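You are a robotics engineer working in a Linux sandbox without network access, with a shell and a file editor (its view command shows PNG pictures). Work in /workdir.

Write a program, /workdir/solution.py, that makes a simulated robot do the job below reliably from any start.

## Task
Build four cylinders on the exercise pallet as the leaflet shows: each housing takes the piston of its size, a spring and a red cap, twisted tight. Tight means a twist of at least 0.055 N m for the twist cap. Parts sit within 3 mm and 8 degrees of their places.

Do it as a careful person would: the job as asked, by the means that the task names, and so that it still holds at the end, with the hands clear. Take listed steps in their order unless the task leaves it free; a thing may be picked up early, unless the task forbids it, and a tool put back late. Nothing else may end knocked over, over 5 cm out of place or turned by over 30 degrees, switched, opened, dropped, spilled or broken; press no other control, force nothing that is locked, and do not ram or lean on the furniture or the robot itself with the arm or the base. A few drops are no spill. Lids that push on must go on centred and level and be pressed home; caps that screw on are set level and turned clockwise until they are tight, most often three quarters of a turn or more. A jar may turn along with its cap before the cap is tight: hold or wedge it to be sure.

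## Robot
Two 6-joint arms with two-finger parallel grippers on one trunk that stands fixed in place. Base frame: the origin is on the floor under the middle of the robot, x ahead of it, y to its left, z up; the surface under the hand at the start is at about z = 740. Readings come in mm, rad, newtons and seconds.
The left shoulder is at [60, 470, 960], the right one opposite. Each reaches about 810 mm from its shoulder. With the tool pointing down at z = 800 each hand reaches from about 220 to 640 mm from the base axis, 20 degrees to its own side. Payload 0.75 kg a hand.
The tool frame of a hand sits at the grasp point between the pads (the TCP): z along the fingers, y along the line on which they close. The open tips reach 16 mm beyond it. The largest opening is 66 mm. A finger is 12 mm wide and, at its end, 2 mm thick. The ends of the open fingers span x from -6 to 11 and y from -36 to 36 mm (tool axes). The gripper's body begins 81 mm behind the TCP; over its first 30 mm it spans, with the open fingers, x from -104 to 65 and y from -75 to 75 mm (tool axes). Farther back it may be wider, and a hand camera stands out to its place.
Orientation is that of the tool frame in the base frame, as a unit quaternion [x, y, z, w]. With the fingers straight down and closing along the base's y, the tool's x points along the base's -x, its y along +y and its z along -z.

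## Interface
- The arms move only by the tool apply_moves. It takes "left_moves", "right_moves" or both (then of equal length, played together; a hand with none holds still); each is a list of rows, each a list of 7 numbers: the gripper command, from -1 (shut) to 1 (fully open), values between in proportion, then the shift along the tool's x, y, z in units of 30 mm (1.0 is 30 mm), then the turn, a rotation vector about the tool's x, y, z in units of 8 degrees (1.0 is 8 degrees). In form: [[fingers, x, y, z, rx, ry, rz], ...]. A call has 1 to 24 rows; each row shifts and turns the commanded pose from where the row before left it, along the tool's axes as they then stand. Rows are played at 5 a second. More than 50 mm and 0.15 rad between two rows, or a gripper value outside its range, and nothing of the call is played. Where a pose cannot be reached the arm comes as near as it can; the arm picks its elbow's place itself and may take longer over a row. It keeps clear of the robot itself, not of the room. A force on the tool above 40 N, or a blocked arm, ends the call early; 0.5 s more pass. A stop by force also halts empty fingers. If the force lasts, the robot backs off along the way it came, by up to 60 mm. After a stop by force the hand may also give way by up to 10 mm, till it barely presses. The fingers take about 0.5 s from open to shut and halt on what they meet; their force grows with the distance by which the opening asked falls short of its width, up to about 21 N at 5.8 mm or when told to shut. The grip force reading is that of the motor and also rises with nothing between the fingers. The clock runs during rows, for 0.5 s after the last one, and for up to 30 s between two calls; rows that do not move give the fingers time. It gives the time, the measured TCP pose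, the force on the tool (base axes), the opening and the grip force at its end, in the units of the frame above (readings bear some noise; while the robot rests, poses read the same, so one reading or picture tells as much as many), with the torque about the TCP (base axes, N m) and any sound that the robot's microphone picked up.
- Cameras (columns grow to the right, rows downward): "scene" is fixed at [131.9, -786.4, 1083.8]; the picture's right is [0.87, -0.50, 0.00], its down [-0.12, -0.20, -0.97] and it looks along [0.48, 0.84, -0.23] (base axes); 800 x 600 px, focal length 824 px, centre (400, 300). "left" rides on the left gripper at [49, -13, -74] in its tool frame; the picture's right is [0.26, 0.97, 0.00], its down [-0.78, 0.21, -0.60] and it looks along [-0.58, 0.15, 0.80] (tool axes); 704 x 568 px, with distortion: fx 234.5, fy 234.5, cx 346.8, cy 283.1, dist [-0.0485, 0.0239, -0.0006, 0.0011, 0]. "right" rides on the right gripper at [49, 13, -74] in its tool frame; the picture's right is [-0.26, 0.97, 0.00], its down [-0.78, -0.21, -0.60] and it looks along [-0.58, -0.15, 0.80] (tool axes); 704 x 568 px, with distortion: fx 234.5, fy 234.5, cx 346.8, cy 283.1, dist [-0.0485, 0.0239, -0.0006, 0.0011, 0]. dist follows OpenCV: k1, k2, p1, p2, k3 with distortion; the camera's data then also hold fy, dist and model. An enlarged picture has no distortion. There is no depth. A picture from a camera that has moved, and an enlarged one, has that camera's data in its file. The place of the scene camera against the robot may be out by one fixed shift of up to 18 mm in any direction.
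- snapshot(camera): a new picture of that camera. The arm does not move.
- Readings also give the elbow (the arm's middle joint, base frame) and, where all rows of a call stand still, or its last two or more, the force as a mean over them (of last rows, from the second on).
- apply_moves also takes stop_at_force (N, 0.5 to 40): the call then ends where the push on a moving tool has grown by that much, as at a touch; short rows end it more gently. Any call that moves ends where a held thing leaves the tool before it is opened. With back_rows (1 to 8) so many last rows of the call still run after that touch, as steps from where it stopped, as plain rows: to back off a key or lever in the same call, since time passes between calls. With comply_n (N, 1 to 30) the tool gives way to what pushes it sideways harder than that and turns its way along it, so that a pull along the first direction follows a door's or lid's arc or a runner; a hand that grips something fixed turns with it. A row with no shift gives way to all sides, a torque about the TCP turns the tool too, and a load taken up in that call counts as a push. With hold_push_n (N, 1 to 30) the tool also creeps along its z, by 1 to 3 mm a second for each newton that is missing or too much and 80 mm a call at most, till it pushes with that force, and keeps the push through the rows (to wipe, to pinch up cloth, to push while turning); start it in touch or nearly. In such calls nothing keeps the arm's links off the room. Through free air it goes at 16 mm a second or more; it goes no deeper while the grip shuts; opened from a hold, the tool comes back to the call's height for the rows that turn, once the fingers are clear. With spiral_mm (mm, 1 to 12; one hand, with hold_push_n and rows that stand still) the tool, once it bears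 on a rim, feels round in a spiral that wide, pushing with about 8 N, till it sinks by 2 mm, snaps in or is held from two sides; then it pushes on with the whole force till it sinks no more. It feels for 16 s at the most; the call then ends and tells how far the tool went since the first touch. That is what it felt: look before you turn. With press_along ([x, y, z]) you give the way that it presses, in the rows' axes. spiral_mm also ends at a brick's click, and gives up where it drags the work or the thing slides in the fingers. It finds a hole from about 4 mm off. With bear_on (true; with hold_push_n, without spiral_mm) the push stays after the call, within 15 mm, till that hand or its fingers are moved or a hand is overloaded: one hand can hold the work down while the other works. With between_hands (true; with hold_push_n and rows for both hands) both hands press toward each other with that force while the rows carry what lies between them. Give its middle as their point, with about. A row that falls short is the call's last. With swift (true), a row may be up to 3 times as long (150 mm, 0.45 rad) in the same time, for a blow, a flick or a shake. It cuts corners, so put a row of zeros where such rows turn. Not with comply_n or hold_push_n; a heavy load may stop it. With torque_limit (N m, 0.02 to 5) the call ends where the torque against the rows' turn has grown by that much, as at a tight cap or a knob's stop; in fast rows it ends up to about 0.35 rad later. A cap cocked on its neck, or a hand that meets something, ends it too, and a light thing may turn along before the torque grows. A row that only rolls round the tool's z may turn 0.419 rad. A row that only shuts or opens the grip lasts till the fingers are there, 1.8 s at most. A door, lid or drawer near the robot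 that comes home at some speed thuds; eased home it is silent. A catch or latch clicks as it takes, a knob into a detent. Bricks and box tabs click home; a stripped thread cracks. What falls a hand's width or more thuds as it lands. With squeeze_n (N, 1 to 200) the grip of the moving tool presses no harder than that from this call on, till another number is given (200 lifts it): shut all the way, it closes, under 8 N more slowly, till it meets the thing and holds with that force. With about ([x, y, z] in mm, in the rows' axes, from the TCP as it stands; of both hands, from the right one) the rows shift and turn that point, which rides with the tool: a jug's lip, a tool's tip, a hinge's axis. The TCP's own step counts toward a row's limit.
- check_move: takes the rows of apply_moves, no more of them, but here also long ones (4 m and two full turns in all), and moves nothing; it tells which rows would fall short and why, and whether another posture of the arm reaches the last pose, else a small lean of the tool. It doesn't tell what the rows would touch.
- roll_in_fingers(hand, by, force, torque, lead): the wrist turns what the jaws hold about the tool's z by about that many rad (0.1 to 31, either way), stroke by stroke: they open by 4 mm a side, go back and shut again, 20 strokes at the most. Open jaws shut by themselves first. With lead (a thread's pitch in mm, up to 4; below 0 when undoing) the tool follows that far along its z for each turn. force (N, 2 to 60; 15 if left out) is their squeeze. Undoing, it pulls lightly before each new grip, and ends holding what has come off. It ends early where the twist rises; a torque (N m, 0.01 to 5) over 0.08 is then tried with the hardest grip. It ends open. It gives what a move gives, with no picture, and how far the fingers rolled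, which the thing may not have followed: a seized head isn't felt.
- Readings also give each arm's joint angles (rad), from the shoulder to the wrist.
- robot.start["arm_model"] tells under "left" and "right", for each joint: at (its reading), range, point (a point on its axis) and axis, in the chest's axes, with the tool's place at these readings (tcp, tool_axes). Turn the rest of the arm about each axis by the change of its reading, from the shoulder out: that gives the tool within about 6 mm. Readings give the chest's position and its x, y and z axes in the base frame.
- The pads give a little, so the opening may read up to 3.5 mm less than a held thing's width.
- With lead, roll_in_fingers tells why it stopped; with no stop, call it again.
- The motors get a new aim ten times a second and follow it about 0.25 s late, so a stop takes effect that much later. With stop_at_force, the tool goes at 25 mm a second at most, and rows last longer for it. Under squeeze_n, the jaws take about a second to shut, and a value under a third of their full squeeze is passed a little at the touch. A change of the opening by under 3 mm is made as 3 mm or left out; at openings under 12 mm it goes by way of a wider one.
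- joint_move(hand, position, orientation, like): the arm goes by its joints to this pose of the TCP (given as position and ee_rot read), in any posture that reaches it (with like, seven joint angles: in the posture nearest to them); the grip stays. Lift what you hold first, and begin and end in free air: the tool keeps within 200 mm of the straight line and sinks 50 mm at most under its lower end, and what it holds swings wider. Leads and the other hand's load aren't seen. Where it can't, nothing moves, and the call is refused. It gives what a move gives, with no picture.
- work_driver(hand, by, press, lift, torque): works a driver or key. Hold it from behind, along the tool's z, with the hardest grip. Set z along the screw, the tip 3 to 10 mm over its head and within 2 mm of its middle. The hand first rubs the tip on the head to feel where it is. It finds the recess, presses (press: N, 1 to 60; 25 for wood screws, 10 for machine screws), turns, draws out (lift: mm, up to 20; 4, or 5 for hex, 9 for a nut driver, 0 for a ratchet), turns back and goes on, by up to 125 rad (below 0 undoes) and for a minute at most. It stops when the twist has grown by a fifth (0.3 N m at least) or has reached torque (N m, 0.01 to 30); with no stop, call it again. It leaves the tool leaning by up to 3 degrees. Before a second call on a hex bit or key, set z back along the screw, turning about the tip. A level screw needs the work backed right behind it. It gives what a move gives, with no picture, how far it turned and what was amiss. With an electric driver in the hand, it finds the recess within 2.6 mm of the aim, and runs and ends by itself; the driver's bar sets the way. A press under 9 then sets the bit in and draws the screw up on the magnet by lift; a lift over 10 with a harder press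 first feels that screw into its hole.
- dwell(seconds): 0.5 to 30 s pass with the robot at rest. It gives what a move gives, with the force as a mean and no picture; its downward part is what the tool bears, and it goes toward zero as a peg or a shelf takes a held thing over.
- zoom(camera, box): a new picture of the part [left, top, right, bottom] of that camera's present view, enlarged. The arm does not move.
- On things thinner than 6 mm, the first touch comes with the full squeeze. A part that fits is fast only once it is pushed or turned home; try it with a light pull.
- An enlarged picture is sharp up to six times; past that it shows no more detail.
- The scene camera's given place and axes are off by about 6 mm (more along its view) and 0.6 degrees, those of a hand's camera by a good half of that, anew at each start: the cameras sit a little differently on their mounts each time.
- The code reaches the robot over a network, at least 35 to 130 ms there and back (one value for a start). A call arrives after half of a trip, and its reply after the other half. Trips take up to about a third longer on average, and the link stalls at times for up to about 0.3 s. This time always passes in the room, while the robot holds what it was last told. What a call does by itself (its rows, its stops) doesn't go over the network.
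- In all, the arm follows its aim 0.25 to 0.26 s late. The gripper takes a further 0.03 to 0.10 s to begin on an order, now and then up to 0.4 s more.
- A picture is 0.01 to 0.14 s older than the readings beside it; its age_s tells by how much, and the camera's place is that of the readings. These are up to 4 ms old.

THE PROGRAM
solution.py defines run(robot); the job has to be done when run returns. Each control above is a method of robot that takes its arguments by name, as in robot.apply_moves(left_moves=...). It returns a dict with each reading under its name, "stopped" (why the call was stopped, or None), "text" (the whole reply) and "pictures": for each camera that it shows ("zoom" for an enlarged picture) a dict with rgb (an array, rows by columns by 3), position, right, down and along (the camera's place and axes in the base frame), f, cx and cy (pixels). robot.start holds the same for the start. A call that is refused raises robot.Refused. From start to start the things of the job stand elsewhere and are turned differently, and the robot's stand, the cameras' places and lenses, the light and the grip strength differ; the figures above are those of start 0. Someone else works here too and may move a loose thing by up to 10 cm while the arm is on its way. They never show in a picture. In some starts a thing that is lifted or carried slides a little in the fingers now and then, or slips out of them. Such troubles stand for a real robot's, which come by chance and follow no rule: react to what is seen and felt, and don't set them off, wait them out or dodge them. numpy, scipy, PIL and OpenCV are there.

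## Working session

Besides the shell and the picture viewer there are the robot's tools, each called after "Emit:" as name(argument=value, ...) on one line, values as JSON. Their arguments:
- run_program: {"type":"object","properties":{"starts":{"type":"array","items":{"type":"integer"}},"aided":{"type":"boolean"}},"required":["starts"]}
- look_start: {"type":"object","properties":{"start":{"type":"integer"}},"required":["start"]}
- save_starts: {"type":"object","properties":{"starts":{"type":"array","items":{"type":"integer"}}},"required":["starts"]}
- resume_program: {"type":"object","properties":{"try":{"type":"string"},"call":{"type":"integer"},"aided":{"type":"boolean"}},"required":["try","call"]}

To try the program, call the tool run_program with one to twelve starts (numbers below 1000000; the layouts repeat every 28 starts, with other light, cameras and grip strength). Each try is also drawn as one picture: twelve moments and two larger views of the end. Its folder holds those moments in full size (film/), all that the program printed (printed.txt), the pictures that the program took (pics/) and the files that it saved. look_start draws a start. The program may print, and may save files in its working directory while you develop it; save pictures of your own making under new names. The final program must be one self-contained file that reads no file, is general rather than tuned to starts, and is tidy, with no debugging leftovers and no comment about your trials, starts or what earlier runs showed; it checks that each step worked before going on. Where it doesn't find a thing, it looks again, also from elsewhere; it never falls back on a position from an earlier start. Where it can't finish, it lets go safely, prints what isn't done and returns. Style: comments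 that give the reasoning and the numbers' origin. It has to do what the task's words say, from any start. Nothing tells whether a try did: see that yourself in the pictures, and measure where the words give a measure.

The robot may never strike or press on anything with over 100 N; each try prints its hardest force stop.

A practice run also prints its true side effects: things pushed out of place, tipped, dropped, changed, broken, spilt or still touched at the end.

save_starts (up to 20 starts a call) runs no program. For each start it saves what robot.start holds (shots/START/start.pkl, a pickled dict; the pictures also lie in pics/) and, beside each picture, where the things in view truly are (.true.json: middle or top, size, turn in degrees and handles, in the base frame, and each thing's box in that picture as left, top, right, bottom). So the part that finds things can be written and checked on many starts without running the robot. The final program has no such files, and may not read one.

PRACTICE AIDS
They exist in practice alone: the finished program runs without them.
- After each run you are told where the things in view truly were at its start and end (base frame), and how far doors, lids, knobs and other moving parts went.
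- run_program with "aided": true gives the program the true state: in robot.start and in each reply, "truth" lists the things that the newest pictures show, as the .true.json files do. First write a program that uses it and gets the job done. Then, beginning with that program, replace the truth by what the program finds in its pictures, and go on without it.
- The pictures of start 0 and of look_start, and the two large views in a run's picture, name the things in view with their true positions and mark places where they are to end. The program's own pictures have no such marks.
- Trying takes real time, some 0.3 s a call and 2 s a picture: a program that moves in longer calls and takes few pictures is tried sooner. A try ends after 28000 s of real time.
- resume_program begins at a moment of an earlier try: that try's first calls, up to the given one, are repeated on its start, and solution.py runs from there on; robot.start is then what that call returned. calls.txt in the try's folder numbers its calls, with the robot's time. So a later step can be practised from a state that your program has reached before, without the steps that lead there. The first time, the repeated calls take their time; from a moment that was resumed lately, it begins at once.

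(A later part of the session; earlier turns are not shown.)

View /workdir/v/m.png

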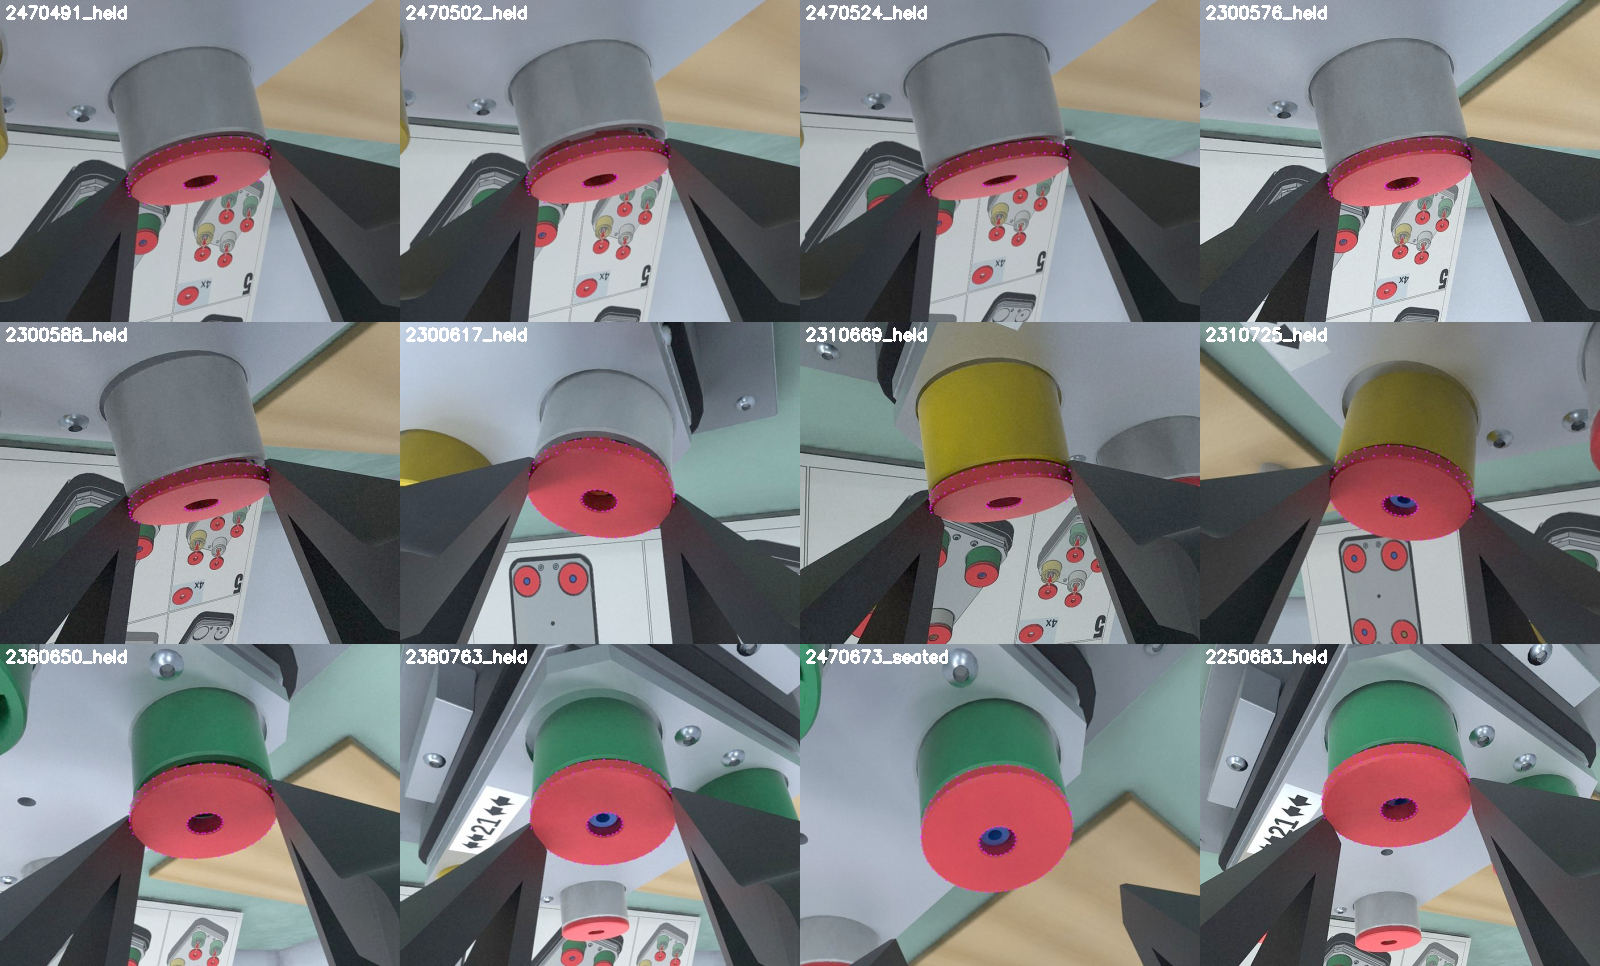

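```bash
cd /workdir && wc -l src/*.py && cat go.sh && cat src/a_base.py && cat src/i_job.py
```

```text
  115 src/a_base.py
  310 src/b_vision.py
  140 src/c_parts.py
  268 src/d_arm.py
   62 src/e_room.py
  104 src/f_finding.py
  133 src/g_calibration.py
  189 src/h_planning.py
  496 src/i_job.py
 1817 total
#!/bin/bash
# go.sh [resume-run ck] stop
if [ $# -ge 3 ]; then R="resume='$1/ck_$2.pkl',"; grep "===== ${2//_/ }" runs/$1/log.txt; S=$3; else R=""; S=$1; fi
printf "import sys; sys.path.insert(0,'/workdir')\nimport devrun\ndef run(robot): devrun.main(robot,${R}stop='$S')\n" > /workdir/solution.py
cd /workdir; python3 -c "import devrun"
import itertools
from contextlib import suppress
from dataclasses import dataclass
from functools import cache
from operator import itemgetter

import cv2
import numpy as np
from numpy.lib.stride_tricks import sliding_window_view
from scipy.optimize import least_squares
from scipy.spatial import ConvexHull
from scipy.spatial.transform import Rotation

# ---------------------------------------------------------------- geometry

UP = np.array([0.0, 0.0, 1.0])
DEG = np.pi / 180
norm = np.linalg.norm
SCORE = itemgetter(0)  # fits and options are tuples that begin with their score or cost


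def unit(v):
    v = np.asarray(v, float)
    return v / np.maximum(norm(v, axis=-1, keepdims=True), 1e-12)


def rot(v):
    """The rotation matrix of a rotation vector."""
    return cv2.Rodrigues(np.asarray(v, float))[0]


def rotvec(R):
    return Rotation.from_matrix(R).as_rotvec()


def angle(a, b):
    return np.arccos(np.clip(unit(a) @ unit(b), -1, 1))


def swing(a, b):
    """The least rotation that takes direction a to direction b."""
    return rot(unit(np.cross(a, b)) * angle(a, b))


def pose(R=np.eye(3), p=(0, 0, 0)):
    T = np.eye(4)
    T[:3, :3], T[:3, 3] = R, p
    return T


def inv(T):
    return pose(T[:3, :3].T, -T[:3, :3].T @ T[:3, 3])


def apply(T, P):
    return np.asarray(P, float) @ T[:3, :3].T + T[:3, 3]


def shifted(T, d):
    return pose(T[:3, :3], T[:3, 3] + d)


def turned(T, R, about):
    return pose(R @ T[:3, :3], about + R @ (T[:3, 3] - about))


def level(az):
    return np.array([np.cos(az), np.sin(az), 0.0])


def between(A, B, t):
    """The pose a share t of the way from A to B."""
    return pose(A[:3, :3] @ rot(t * rotvec(A[:3, :3].T @ B[:3, :3])), A[:3, 3] + t * (B[:3, 3] - A[:3, 3]))


def apart(A, B):
    """The distance and the angle between two poses."""
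    return norm(A[:3, 3] - B[:3, 3]), norm(rotvec(A[:3, :3].T @ B[:3, :3]))


# DEV-BEGIN
np.set_printoptions(precision=1, suppress=True, linewidth=200)
SHOWN = [0]
QUIET = [False]
ROBOT = [None]


def note(*a):
    with open("log.txt", "a") as f:
        print("#%d" % getattr(ROBOT[0], "n", 0), *[("%.2f" % x if isinstance(x, (float, np.floating)) else x) for x in a], file=f)


def show(v, items, name, extra=None):
    if QUIET[0]:
        return
    im = v.rgb[:, :, ::-1].copy()
    for S, T in items:
        for u in v.outline(S, T)[1][::2]:
            cv2.circle(im, tuple(np.round(u * 16).astype(int)), 14, (255, 0, 255), -1, cv2.LINE_AA, 4)
    n = getattr(ROBOT[0], "n", 0)
    cv2.imwrite(f"x{n:04d}_{name.replace(' ', '_')}.jpg", im, [cv2.IMWRITE_JPEG_QUALITY, 80])
    import pickle
    if KEEP[0]:
        np.savez(f"x{n:04d}_{name}", png=cv2.imencode(".png", v.rgb)[1], f=v.f, centre=v.centre, camera=v.camera, table=v.table,
                 rest=np.frombuffer(pickle.dumps(([(NAME(S), T) for S, T in v.covers], [(NAME(S), T) for S, T in items], extra)), np.uint8))


KEEP = [True]
NAMES = {}


def NAME(S):
    return NAMES.get(id(S)) or getattr(S, 'width', None)

# DEV-END
from h_planning import *  # DEV
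# ---------------------------------------------------------------- the job

SLIGHTLY = ((0, 1), (9, 6))  # the tilts tried on a part whose pose is roughly known
TIGHT = 0.06  # N m, a little over the task's 0.055
EMPTY = 4.0  # shut fingers read less than this with nothing between them; on a rod they read 7
OVERHEAD = 757.0  # the height at which parts are sought from above: the middle of one on a board


class Job:
    def __init__(self, robot):
        self.arms = [Arm(robot, side) for side in ("left", "right")]
        self.arm = self.arms[0]  # the one at work; the other waits at home
        self.room = Room()
        self.blanks = []  # (kind, point, eye) of spots that a closer look did not bear out
        self.last_seen = {}  # where a part of each kind was before it went missing
        self.twists = {pocket: [] for pocket in LEAFLET}  # what each stroke on its cap felt
        self.misses = 0  # how often the held part has failed to go in

    # ------------------------------------------------------------ getting about

    def by_turn(self):
        """The arms, the one at work first."""
        return sorted(self.arms, key=lambda arm: arm is not self.arm)

    def travel(self, arm, H):
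        """Take the hand to H over everything that is known or may be in the way."""
        if arm is not self.arm:
            self.travel(self.arm, self.arm.home)
            self.arm = arm
        P = hand_points(round(arm.opening if arm.held is None else arm.span))
        if arm.held:
            P = np.r_[P, apply(arm.held.pose, arm.held.kind.skin)]
        ends = [apply(T, P) for T in (arm.hand, H)]
        need = min(15, *map(self.room.clearance, ends)) - 1

        def clear(Q):
            # A part not yet seen may stand up to 785 high, so the hand climbs away from both ends.
            least = min(800, *(E[:, 2].min() + 0.4 * norm(Q[0, :2] - E[0, :2]) for E in ends))
            return Q[:, 2].min() > least - 3 and self.room.clearance(Q) > need

        for lift in (0, 0.05, 0.1, 0.15, 0.22, 0.3):
            path = arm.arc(arm.joints(H), lift)
            if all(clear(apply(arm.hand_at(q), P)) for q in path):
                break
        note("  travel", arm.side, H[:3, 3], "lift", lift, "rows", len(path), "q", arm.joints(H))  # DEV
        arm.follow(path)

    def recover(self):
        """After a mishap: keep what the fingers still hold, and get clear."""
        arm = self.arm
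        if arm.held and arm.width < EMPTY:
            self.last_seen[arm.held.kind] = arm.hand[:3, 3]
            arm.held = None
        if arm.held is None:
            arm.fingers(max(arm.opening, arm.width + 12))
        if arm.hand[2, 3] < 860:
            with suppress(Mishap):  # a joint may be at its end
                arm.rise(30)
        if arm.adrift:
            arm.anchor()

    # ------------------------------------------------------------ finding

    def missing(self):
        """The kinds of which some are still to be built in."""
        return {kind for pocket, kinds in LEAFLET.items() for kind in kinds[len(self.room.built[pocket]):]}

    def scan(self, point, wanted, least):
        """Look down on the table round a point and bring the list of loose parts
        up to date. Spots count from the score least. Gives the wanted parts seen."""
        point, room = np.array([*point[:2], OVERHEAD]), self.room
        arm = self.arms[int(point[1] < room.pallet[1, 3])]
        if abs(point[1] - room.pallet[1, 3]) < 80 and point[0] < room.pallet[0, 3]:
            arm = self.arm
        H = viewpoint(arm, point - room.pallet[:3, 1] * max(0, 110 + apply(inv(room.pallet), point)[1] - WALL))
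        if H is None:
            return []
        self.travel(arm, H)
        view = arm.look()
        ground, found = Ground(view, point, 120), []
        show(view, [], "scan")  # DEV

        def shows_at(part):
            return view.eye + (part.middle - view.eye) * (OVERHEAD - view.eye[2]) / (part.middle[2] - view.eye[2])

        for kind in [kind for kind in KINDS if kind in self.missing()]:
            spots = ground.spots(kind)
            old = [part for part in room.loose if part.kind is kind and ground.shows(shows_at(part), kind.spot + 10)]
            for part in old:
                here = any(norm(p - shows_at(part)) < 10 for _, p in spots)
                if not here or (kind is wanted and norm(part.middle - point) < 40):
                    room.loose.remove(part)  # gone, or about to be taken and so measured anew
            for score, p in spots:
                view.covers = [(part.kind.bulk, part.pose) for part in room.parts]
                known = any(part.kind is kind and norm(p - shows_at(part)) < 10 for part in room.loose)
                before = [part for part in old if norm(p - shows_at(part)) < 10]
                looks = [eye for k, q, eye in self.blanks if k is kind and norm(p - q) < 8]
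                blank = len(looks) > 2 or any(norm(eye - view.eye) < 45 for eye in looks)
                if known or not view.shows(p[None])[0]:
                    continue
                # Many things look like a spring from afar, so unwanted ones count only where they may be in the way.
                strayed = kind in self.last_seen and norm(p - self.last_seen[kind]) < 120
                worth = (score > least or strayed) if kind is wanted else score > 0.6 and (kind is not SPRING or norm(p - point) < 60)
                if before or (worth and not blank and room.fixtures(p[None]) > 4):
                    part = self.recognise(arm, kind, p)
                    if part:
                        room.loose.append(part)
                        found.append(part)
                    else:
                        self.blanks.append((kind, p, view.eye))
        return [part for part in found if part.kind is wanted]

    def recognise(self, arm, kind, p):
        """The part that makes a spot at p, if an enlarged picture bears it out."""
        view = arm.look(p, 58)
        view.covers += self.room.covers()
        score, T = identify(view, kind, p)
        part = Part(kind, T)
        note("  recognise", kind.name, score, part.middle, "tilt", angle(T[:3, 2], UP) / DEG, "low", part.lowest, "tint", tinted(view, kind, T))  # DEV
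        show(view, [(kind.shape, T)], "rec")  # DEV
        if score < CLEAR or tinted(view, kind, T) < 0.6 or not TABLE - 12 < part.lowest < BOARD + 20:
            return None
        view.covers.append((kind.bulk, T))
        settled(part, view.eye, 0)
        part.gaps = Ground(view, np.array([*part.middle[:2], BOARD]), 45).gaps()
        return part

    def seek(self, kind):
        """A loose part of this kind, just seen from straight above."""
        room = self.room
        for part in room.loose:
            if part.kind is kind and part.lowest > PLATE - 10:  # it has just missed its place
                return part
        side = -1 if kind in (SPRING, CAP) else 1  # where its board is
        grid = [(x, side * y) for y in (220, 370, -220, -370, 480, -480) for x in (-50, 110)]
        grid += [(-170, y) for y in (0, 180, -180, 360, -360)] + [(140, 0)]
        for least in (0.6, 0.3):
            places = [apply(room.pallet, [x, y, 0]) for x, y in grid]
            if kind in self.last_seen:  # it has been moved by 100 mm at the most, or has rolled
                near = [self.last_seen[kind] + [x, y, 0] for x, y in ((0, 0), (-80, 0), (0, 70), (0, -70), (70, 0))]
                places = near + sorted(places, key=lambda p: norm(p - near[0]))
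            for _ in range(50):
                known = sorted((part for part in room.loose if part.kind is kind), key=self.order)
                if not known and not places:
                    break
                point = known[0].middle if known else places.pop(0)
                for part in self.scan(point, kind, least):
                    if norm(part.middle[:2] - point[:2]) < 40:
                        self.last_seen.pop(kind, None)
                        return part
                if known:
                    note("  GONE", kind.name, point)  # DEV
                    room.loose = [part for part in room.loose if part is not known[0]]
                    self.last_seen[kind] = point
                    places = [point + [x, y, 0] for x, y in ((0, 0), (-80, 0), (0, 70), (0, -70), (70, 0))] + places
            self.blanks = []
        raise Unfinished(f"no {kind.name} was found")

    def order(self, part):
        """Parts that gave no trouble come first, and of them the one just set down or else the nearest."""
        return len(self.room.tried_on(part)), norm(part.middle - apply(self.room.pallet, [*STAGES[0], 0]))

    def watch(self, arm, part, reach):
        """Measure a loose part from close by."""
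        view = arm.look(part.middle, part.kind.shape.radius + reach + 14)
        view.covers += self.room.covers([part])
        score, T = sight(view, part.kind, part.pose, reach, SLIGHTLY, reach / 2)
        note("  watch", part.kind.name, score, "moved", apply(T, part.kind.middle) - part.middle, "tilt", angle(T[:3, 2], UP) / DEG, "low", Part(part.kind, T).lowest)  # DEV
        show(view, [(part.kind.shape, T)], "watch")  # DEV
        if score < CLEAR - 0.1:
            self.room.loose.remove(part)
            self.last_seen[part.kind] = part.middle
            raise Mishap(f"the {part.kind.name} is not where it was")
        part.pose = T
        settled(part, view.eye, 1.0)

    def measure_held(self, arm, sunk=False):
        """Measure how the part sits in the fingers. It can only slide, or swing about the line
        between them; as it mostly has done neither, another pose must fit clearly better. True if it shows."""
        part, kind = arm.held, arm.held.kind
        if arm.width < EMPTY:
            raise Mishap(f"the {kind.name} has slipped out")
        view = arm.look(arm.load.middle, kind.shape.radius + 24)
        view.covers += self.room.covers()
        prior = arm.load.pose  # DEV
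        score, T = view.find(kind.shape, [arm.load.pose], 2.5, 0.4)
        if sunk:  # with its foot hidden in the housing, the fit cannot tell its distance
            T = arm.load.pose
        if score < CLEAR:
            for a in (0,) if sunk else range(-60, 61, 20):
                other, S = sight(view, kind, turned(arm.load.pose, rot(arm.hand[:3, 1] * a * DEG), arm.hand[:3, 3]), 8, SLIGHTLY, 4)
                X = inv(arm.hand) @ S
                if other > max(score + 0.1, CLEAR) and abs(apply(X, kind.middle)[1]) < 1.5:
                    score, T = other, S
        X = inv(arm.hand) @ T
        note("  held", score, "slid", X[:3, 3] - part.pose[:3, 3], "swung", angle(X[:3, 2], part.pose[:3, 2]) / DEG, "pitch", angle(X[:3, 2], -UP) / DEG, "w", arm.width, "y", apply(X, UP * kind.grip)[1])  # DEV
        show(view, [(part.kind.shape, T)], "held", (prior, arm.hand))  # DEV
        if score > CLEAR - 0.05:
            part.pose = X
        return score > CLEAR / 2

    # ------------------------------------------------------------ taking and setting down

    def take(self, part, pocket):
        kind = part.kind
        for _ in range(3):
            grasp = plan(self.room, self.arms, part, pocket)
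            if grasp is None:
                self.room.tried.append(pose(p=part.middle))
                raise Mishap(f"no way to grasp the {kind.name}")
            arm, H, way = grasp.arm, grasp.hand, grasp.way
            note(" grasp", arm.side, "cost", grasp.cost, "lean", np.arccos(-H[2, 2]) / DEG, "pitch", angle(-H[:3, 2], part.pose[:3, 2]) / DEG, "way", way, "span", grasp.span, "open", grasp.opening)  # DEV
            self.room.tried.append(H)
            arm.opening = grasp.opening
            # The part is sure to show between the fingers only from straight behind the grasp.
            behind = shifted(H, 40 * H[:3, 2] / H[2, 2])
            self.travel(arm, behind if arm.reaches(behind) else shifted(H, -40 * way))
            middle, axis = part.middle, part.pose[:3, 2]
            self.watch(arm, part, 16)
            if angle(axis, part.pose[:3, 2]) < 9 * DEG:
                break
            self.room.tried.pop()
        H = turned(shifted(H, part.middle - middle), swing(axis, part.pose[:3, 2]), part.middle)
        if apart(arm.hand, shifted(H, -40 * way))[0] > 12:
            arm.glide(shifted(H, -36 * way), 10)
        # On a lying part, too low only brushes the table, but too high misses it.
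        offset, height = H[:3, 3] - part.middle - 0.5 * UP * part.lies, 1.2 if kind is CAP or part.lies else 2.0
        for _ in range(3):
            arm.home_in(pose(H[:3, :3], part.middle + offset), way, (2.0, 2.0, height))
            self.watch(arm, part, 5)
            miss = arm.hand[:3, 3] - part.middle - offset
            if norm(miss[:2]) < 2.8 and abs(miss[2]) < height + 0.5:
                break
        else:
            raise Mishap(f"the hand did not get to the {kind.name}")
        arm.fingers(0, kind.squeeze)
        note("  shut", "miss", miss, "w", arm.width)  # DEV
        X = inv(arm.hand) @ part.pose
        X[1, 3] -= apply(X, kind.middle)[1]  # the fingers have centred it
        if kind is SPRING and X[2, 2] > 0:  # its top is the end toward the hand
            X = X @ pose(about_y(np.pi), 2 * kind.middle)
        # The pads give by up to 3.5 mm; a makeshift grip may have any width.
        if not (-4.5 < arm.width - kind.width < 1.5 if grasp.span == kind.width else arm.width > EMPTY):
            arm.opening = grasp.opening
            raise Mishap(f"the fingers did not close on the {kind.name}")
        arm.held, arm.span = Part(kind, X), grasp.span
        self.room.loose.remove(part)
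        arm.rise(32)

    def release(self, arm):
        """Open the fingers and lift them off. Gives the part, where it was let go."""
        part = arm.load
        arm.held = None
        arm.fingers(arm.span + 14, part.kind.squeeze)
        arm.rise(28)
        return part

    def set_down(self, arm, pocket):
        H = way_down(self.room, self.arms, arm, pocket)
        if H is None:
            raise Unfinished(f"there is no place to set the {arm.held.kind.name} down")
        self.travel(arm, shifted(H, 25 * UP))
        self.measure_held(arm)
        arm.glide(shifted(arm.hand, UP * (TABLE + 7 - arm.load.lowest)), 4)
        lag = arm.lag
        while arm.load.lowest > TABLE + 0.6 and arm.lag < lag + 2:
            arm.shift(-UP * np.clip(arm.load.lowest - TABLE, 1, 2.5))
        note("  set down", arm.load.lowest - TABLE, "tilt", angle(arm.load.pose[:3, 2], UP) / DEG)  # DEV
        self.room.loose.append(self.release(arm))

    # ------------------------------------------------------------ building

    def see_housing(self, arm, pocket, other):
        """The foot of the pocket's housing, as a picture from here has it: its 0.7 mm of play
        and the arm's remaining error, about as much, then cancel. The part other may hide some of it."""
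        floor = self.room.floor(pocket)
        if not self.room.built[pocket]:
            return floor
        housing = self.room.built[pocket][0]
        view = arm.look(floor + 18 * UP, 40)
        view.covers += [(other.kind.bulk, other.pose)] + self.room.covers([housing])
        guesses = view.at_depths([pose(p=floor)], housing.kind.middle, (-2, 0, 2))
        score, T = view.find(housing.kind.shape, guesses, 3, 0.5, freedom=3)
        note("    housing", score, T[:3, 3] - floor, "n", len(view.last[0]))  # DEV
        show(view, [(housing.kind.shape, T)], "housing", housing.pose)  # DEV
        housing.pose = T if score > 0.45 and norm(T[:3, 3] - floor) < 3.5 else pose(p=floor)
        return housing.pose[:3, 3]

    def insert(self, arm, pocket, az):
        """Bring the held part in short of its place with one edge low. That edge dips
        in, and as the part moves on, the wall that it meets centres it. True if it is in."""
        kind, floor = arm.held.kind, self.room.floor(pocket)
        way, bearing = arm.slant(floor), arm.bearing(floor)
        axes = about_z(bearing)  # outward, sideways, up
        drop = kind.hull[0][0] * np.sin(abs(kind.dip))  # of the low edge below the foot's middle
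        # A spring has to pass over the rod first, and a cap over the housing's wall.
        entry = axes @ [-kind.short, -0.5, kind.mouth + drop + (2.4 if kind in (SPRING, CAP) else 1.6)]
        self.travel(arm, carrying(arm.held.pose, floor + entry - 22 * way, az, kind.dip, bearing))
        if not self.measure_held(arm):
            return False
        floor = self.see_housing(arm, pocket, arm.load)
        H = carrying(arm.held.pose, floor + entry, az, kind.dip, bearing)
        if not reaches_along(arm, H, way):
            return False  # the part has swung in the fingers
        arm.home_in(H, way, (1.0 if kind is SPRING else 1.4, 0.9, 1.2), arm.held.pose[:3, 3])

        def foot():
            return (arm.load.pose[:3, 3] - floor) @ axes

        # Each step goes only onward, so that no joint has to cross its band. The arm also
        # sticks for a step in free air, so a halt counts as a touch only at the mouth.
        lag = arm.lag
        for _ in range(16):
            (x, y, z), push = foot(), arm.lag - lag
            note("    lower", foot(), "push", push)  # DEV
            resting = push > 1.3 and abs(z - kind.mouth) < drop + 0.3
            if z < kind.goal + 0.4 or push > 5 or (z < kind.safe and push > 1.5 and (x > 1.0 or not resting)):
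                break
            down = 0.3 if resting and x < 1.0 else np.clip(z - kind.goal, 1, 2)
            out = 1.5 - x if resting else -x if z < kind.mouth + drop - 0.5 else 0
            arm.shift(axes @ [np.clip(out, 0.15 * down, 1.5), np.clip(-y - 0.3, 0, 0.6), -down])
        self.measure_held(arm, sunk=kind.mouth - kind.safe > 2)
        note("  down", foot(), "spare", kind.safe - foot()[2], "tilt", arm.load.pose[:2, 2] @ axes[:2, :2] / DEG)  # DEV
        return foot()[2] < kind.safe and norm(foot()[:2]) < 4

    def at_home(self, arm, pocket, kind):
        """The part in its place, if the picture shows it there."""
        built = self.room.built[pocket]
        home = Part(kind, pose(p=self.room.floor(pocket) + UP * kind.seat))
        floor = self.room.floor(pocket) if kind is CAP else self.see_housing(arm, pocket, home)  # a cap hides the housing's rims
        view = arm.look(home.middle, 40)
        view.covers += self.room.covers(built[1:] if kind is not CAP else built)
        if kind in (SPRING, BLUE, BRASS):  # only the rod shows; if it stood too high, it would seem off centre
            rod = LEAFLET[pocket][1]
            seat = pose(p=floor + UP * rod.seat)
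            score, T = view.find(ROD_ENDS[rod], [seat], 10, 0.3, freedom=2)
            good = score > 0.35 and apart(T, seat)[0] < 2.3
            if kind is SPRING:  # its wire is there, and it does not stand on the bore's rim
                good = good and wire_across(view, rod, T) and sight(view, kind, pose(p=floor + 24 * UP), 4, SLIGHTLY, 2)[0] < CLEAR
            show(view, [(ROD_ENDS[rod], T)], "seated", seat)  # DEV
        else:
            seat = pose(p=floor + UP * kind.seat)
            score, T = sight(view, kind, seat, 5, ((0, 1), (6, 6)), 2)
            off = T[:3, 3] - seat[:3, 3]
            good = score > 0.4 and norm(off[:2]) < 3.2 and -4 < off[2] < 1.8 and angle(T[:3, 2], UP) < 2.5 * DEG
            show(view, [(kind.shape, T)], "seated", seat)  # DEV
        note(" seated?", kind.name, good, score, T[:3, 3] - seat[:3, 3], "tilt", angle(T[:3, 2], UP) / DEG)  # DEV
        if kind is CAP:  # the fingertips will be aimed by it
            home.pose[:2, 3] = T[:2, 3]
        return home if good else None

    def confirm(self, arm, pocket, kind):
        """Check on a part that should be home, from two places if need be. It then counts
        as built, or as loose where it is seen, or as missing."""
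        room, floor = self.room, self.room.floor(pocket)
        part = self.at_home(arm, pocket, kind)
        if part is None:
            arm, H = lookout(room, self.by_turn(), pocket)
            arm.opening = 56
            self.travel(arm, H)
            part = self.at_home(arm, pocket, kind)
        if part:
            return room.built[pocket].append(part)
        view = arm.look(floor + UP * (kind.mouth + 8), 50)
        view.covers += room.covers()
        score, T = sight(view, kind, pose(p=floor + UP * kind.mouth), 14, SLIGHTLY + kind.tilts[1:], 5)
        note(" astray", score, T[:3, 3] - floor, "tilt", angle(T[:3, 2], UP) / DEG)  # DEV
        show(view, [(kind.shape, T)], "astray")  # DEV
        if score > CLEAR - 0.1:
            room.loose.append(Part(kind, T))
        else:
            self.last_seen[kind] = floor

    def turn_cap(self, pocket):
        """One stroke with both fingertips pressed on the cap's top. A grip on its rim would take the
        housing along; this way the housing is wedged against the pocket's floor. Notes the twist
        felt in the stroke's first 39 degrees, in which a fresh cap still runs free: its stop is at 45."""
        built = self.room.built[pocket]
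        top = apply(built[-1].pose, UP * CAP.shape.height)
        arm, poses = strokes(self.room, self.by_turn(), pocket)
        way, arm.opening = arm.slant(top), SPREAD
        self.travel(arm, shifted(poses[0], -22 * way))
        built.pop()
        self.confirm(arm, pocket, CAP)
        if built[-1].kind is not CAP:
            return
        shift = (built[-1].middle - top) * [1, 1, 0]
        poses = [shifted(H, shift) for H in poses]
        arm.opening = SPREAD
        if apart(arm.hand, poses[0])[0] > 40:
            self.travel(arm, shifted(poses[0], -22 * way))
        arm.home_in(shifted(poses[0], 2.5 * UP), way, (1.5, 1.5, 2))
        arm.play([arm.bearing_down(poses[0], PRESS * t) for t in (0.1, 0.25, 0.5, 0.75, 1, 1)])
        aims, felt = [arm.bearing_down(H, PRESS, onward) for H, onward in zip(poses, poses[1:])], []
        for piece in (aims[:4], aims[4:7], aims[7:10], aims[10:]):
            arm.play(piece)
            felt.append(arm.twist(top + shift))
        H = arm.hand
        note("  twist", arm.side, "lean", np.arccos(-poses[0][2, 2]) / DEG, "drift", apply(H, [5.05, 0, 0]) - top - shift, "F", arm.reply[arm.side + "_force"][2], np.array(felt) * 100)  # DEV
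        arm.play([arm.bearing_down(H, PRESS * t) for t in (0.5, 0)] + [arm.bearing_down(shifted(H, UP * z), 0) for z in (8, 16, 22)])
        self.twists[pocket].append(np.mean(felt[:3]))

    def gain(self, pocket):
        """The twist that the cap has taken at its stop: that of the last two strokes, less the first one's,
        which is all friction. Pressed as they are, the fingertips give about 0.11 N m before they slide."""
        felt = self.twists[pocket]
        return np.mean(felt[-2:]) - felt[0] if len(felt) >= 3 else 0.0

    def advance(self, pocket, step):
        """Do the next thing toward this step of the leaflet. True once it is done."""
        kind, built, arm = LEAFLET[pocket][step], self.room.built[pocket], self.arm
        if len(built) > step:
            if kind is not CAP:
                return True
            if self.gain(pocket) < TIGHT and len(self.twists[pocket]) < 6:
                self.turn_cap(pocket)
                return False
            built.pop()
            self.confirm(arm, pocket, CAP)
            note(" GAIN", self.gain(pocket) * 100, len(self.twists[pocket]))  # DEV
            return len(built) > step
        self.twists[pocket] = []
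        if arm.held is None:
            self.misses = 0
            self.take(self.seek(kind), pocket)
            return False
        route = arm.span == kind.width and way_in(self.room, arm, kind, arm.held.pose, pocket)
        if not route or self.misses >= 4:
            self.set_down(arm, pocket)
        elif self.insert(arm, pocket, route[1]):
            self.release(arm)
            self.confirm(arm, pocket, kind)
        else:
            self.misses += 1
            arm.rise(25)
        return False

    def carry_out(self, pocket, step):
        shaken, self.room.tried = False, []
        for _ in range(50):
            try:
                if shaken:
                    self.recover()
                    shaken = False
                if self.advance(pocket, step):
                    return
            except (Mishap, self.arm.robot.Refused) as mishap:
                note("MISHAP", mishap)  # DEV
                shaken = True
        raise Unfinished(f"the {LEAFLET[pocket][step].name} would not go into the {pocket} pocket")

    def work(self):
        if self.room.pallet is None:  # DEV
            self.room.pallet = calibrate(self.arms[::-1])  # DEV
        #FINAL self.room.pallet = calibrate(self.arms[::-1])
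        for step, pocket in itertools.product(range(4), LEAFLET):
            if len(self.room.built[pocket]) > step:  # DEV
                continue  # DEV
            self.checkpoint(f"{step} {pocket}")  # DEV
            self.carry_out(pocket, step)
        self.checkpoint("end")  # DEV

    def leave(self):
        """Put down whatever is still held, and take the hand away."""
        arm = self.arm
        for _ in range(3):
            with suppress(Mishap, Unfinished, arm.robot.Refused):
                if arm.held or arm.adrift:
                    self.recover()
                if arm.held:
                    self.set_down(arm, next(iter(LEAFLET)))
                if self.room.pallet is None:
                    return sweep(arm, arm.home)
                return self.travel(arm, arm.home)

    def report(self):
        for pocket, kinds in LEAFLET.items():
            lacking = [kind.name for kind in kinds[len(self.room.built[pocket]):]]
            if lacking:
                print(f"Not done: the {pocket} cylinder lacks its {', '.join(lacking)}.")
            elif self.gain(pocket) < TIGHT:
                print(f"Not sure: the {pocket} cap is on and was turned, but not felt to be tight.")
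            else:
                print(f"The {pocket} cylinder is built; its cap took {self.gain(pocket):.2f} N m.")


def run(robot):
    job = Job(robot)
    try:
        job.work()
    except (Unfinished, Mishap, robot.Refused) as reason:
        print(f"Stopped: {reason}.")
    finally:
        job.leave()
        job.report()
```

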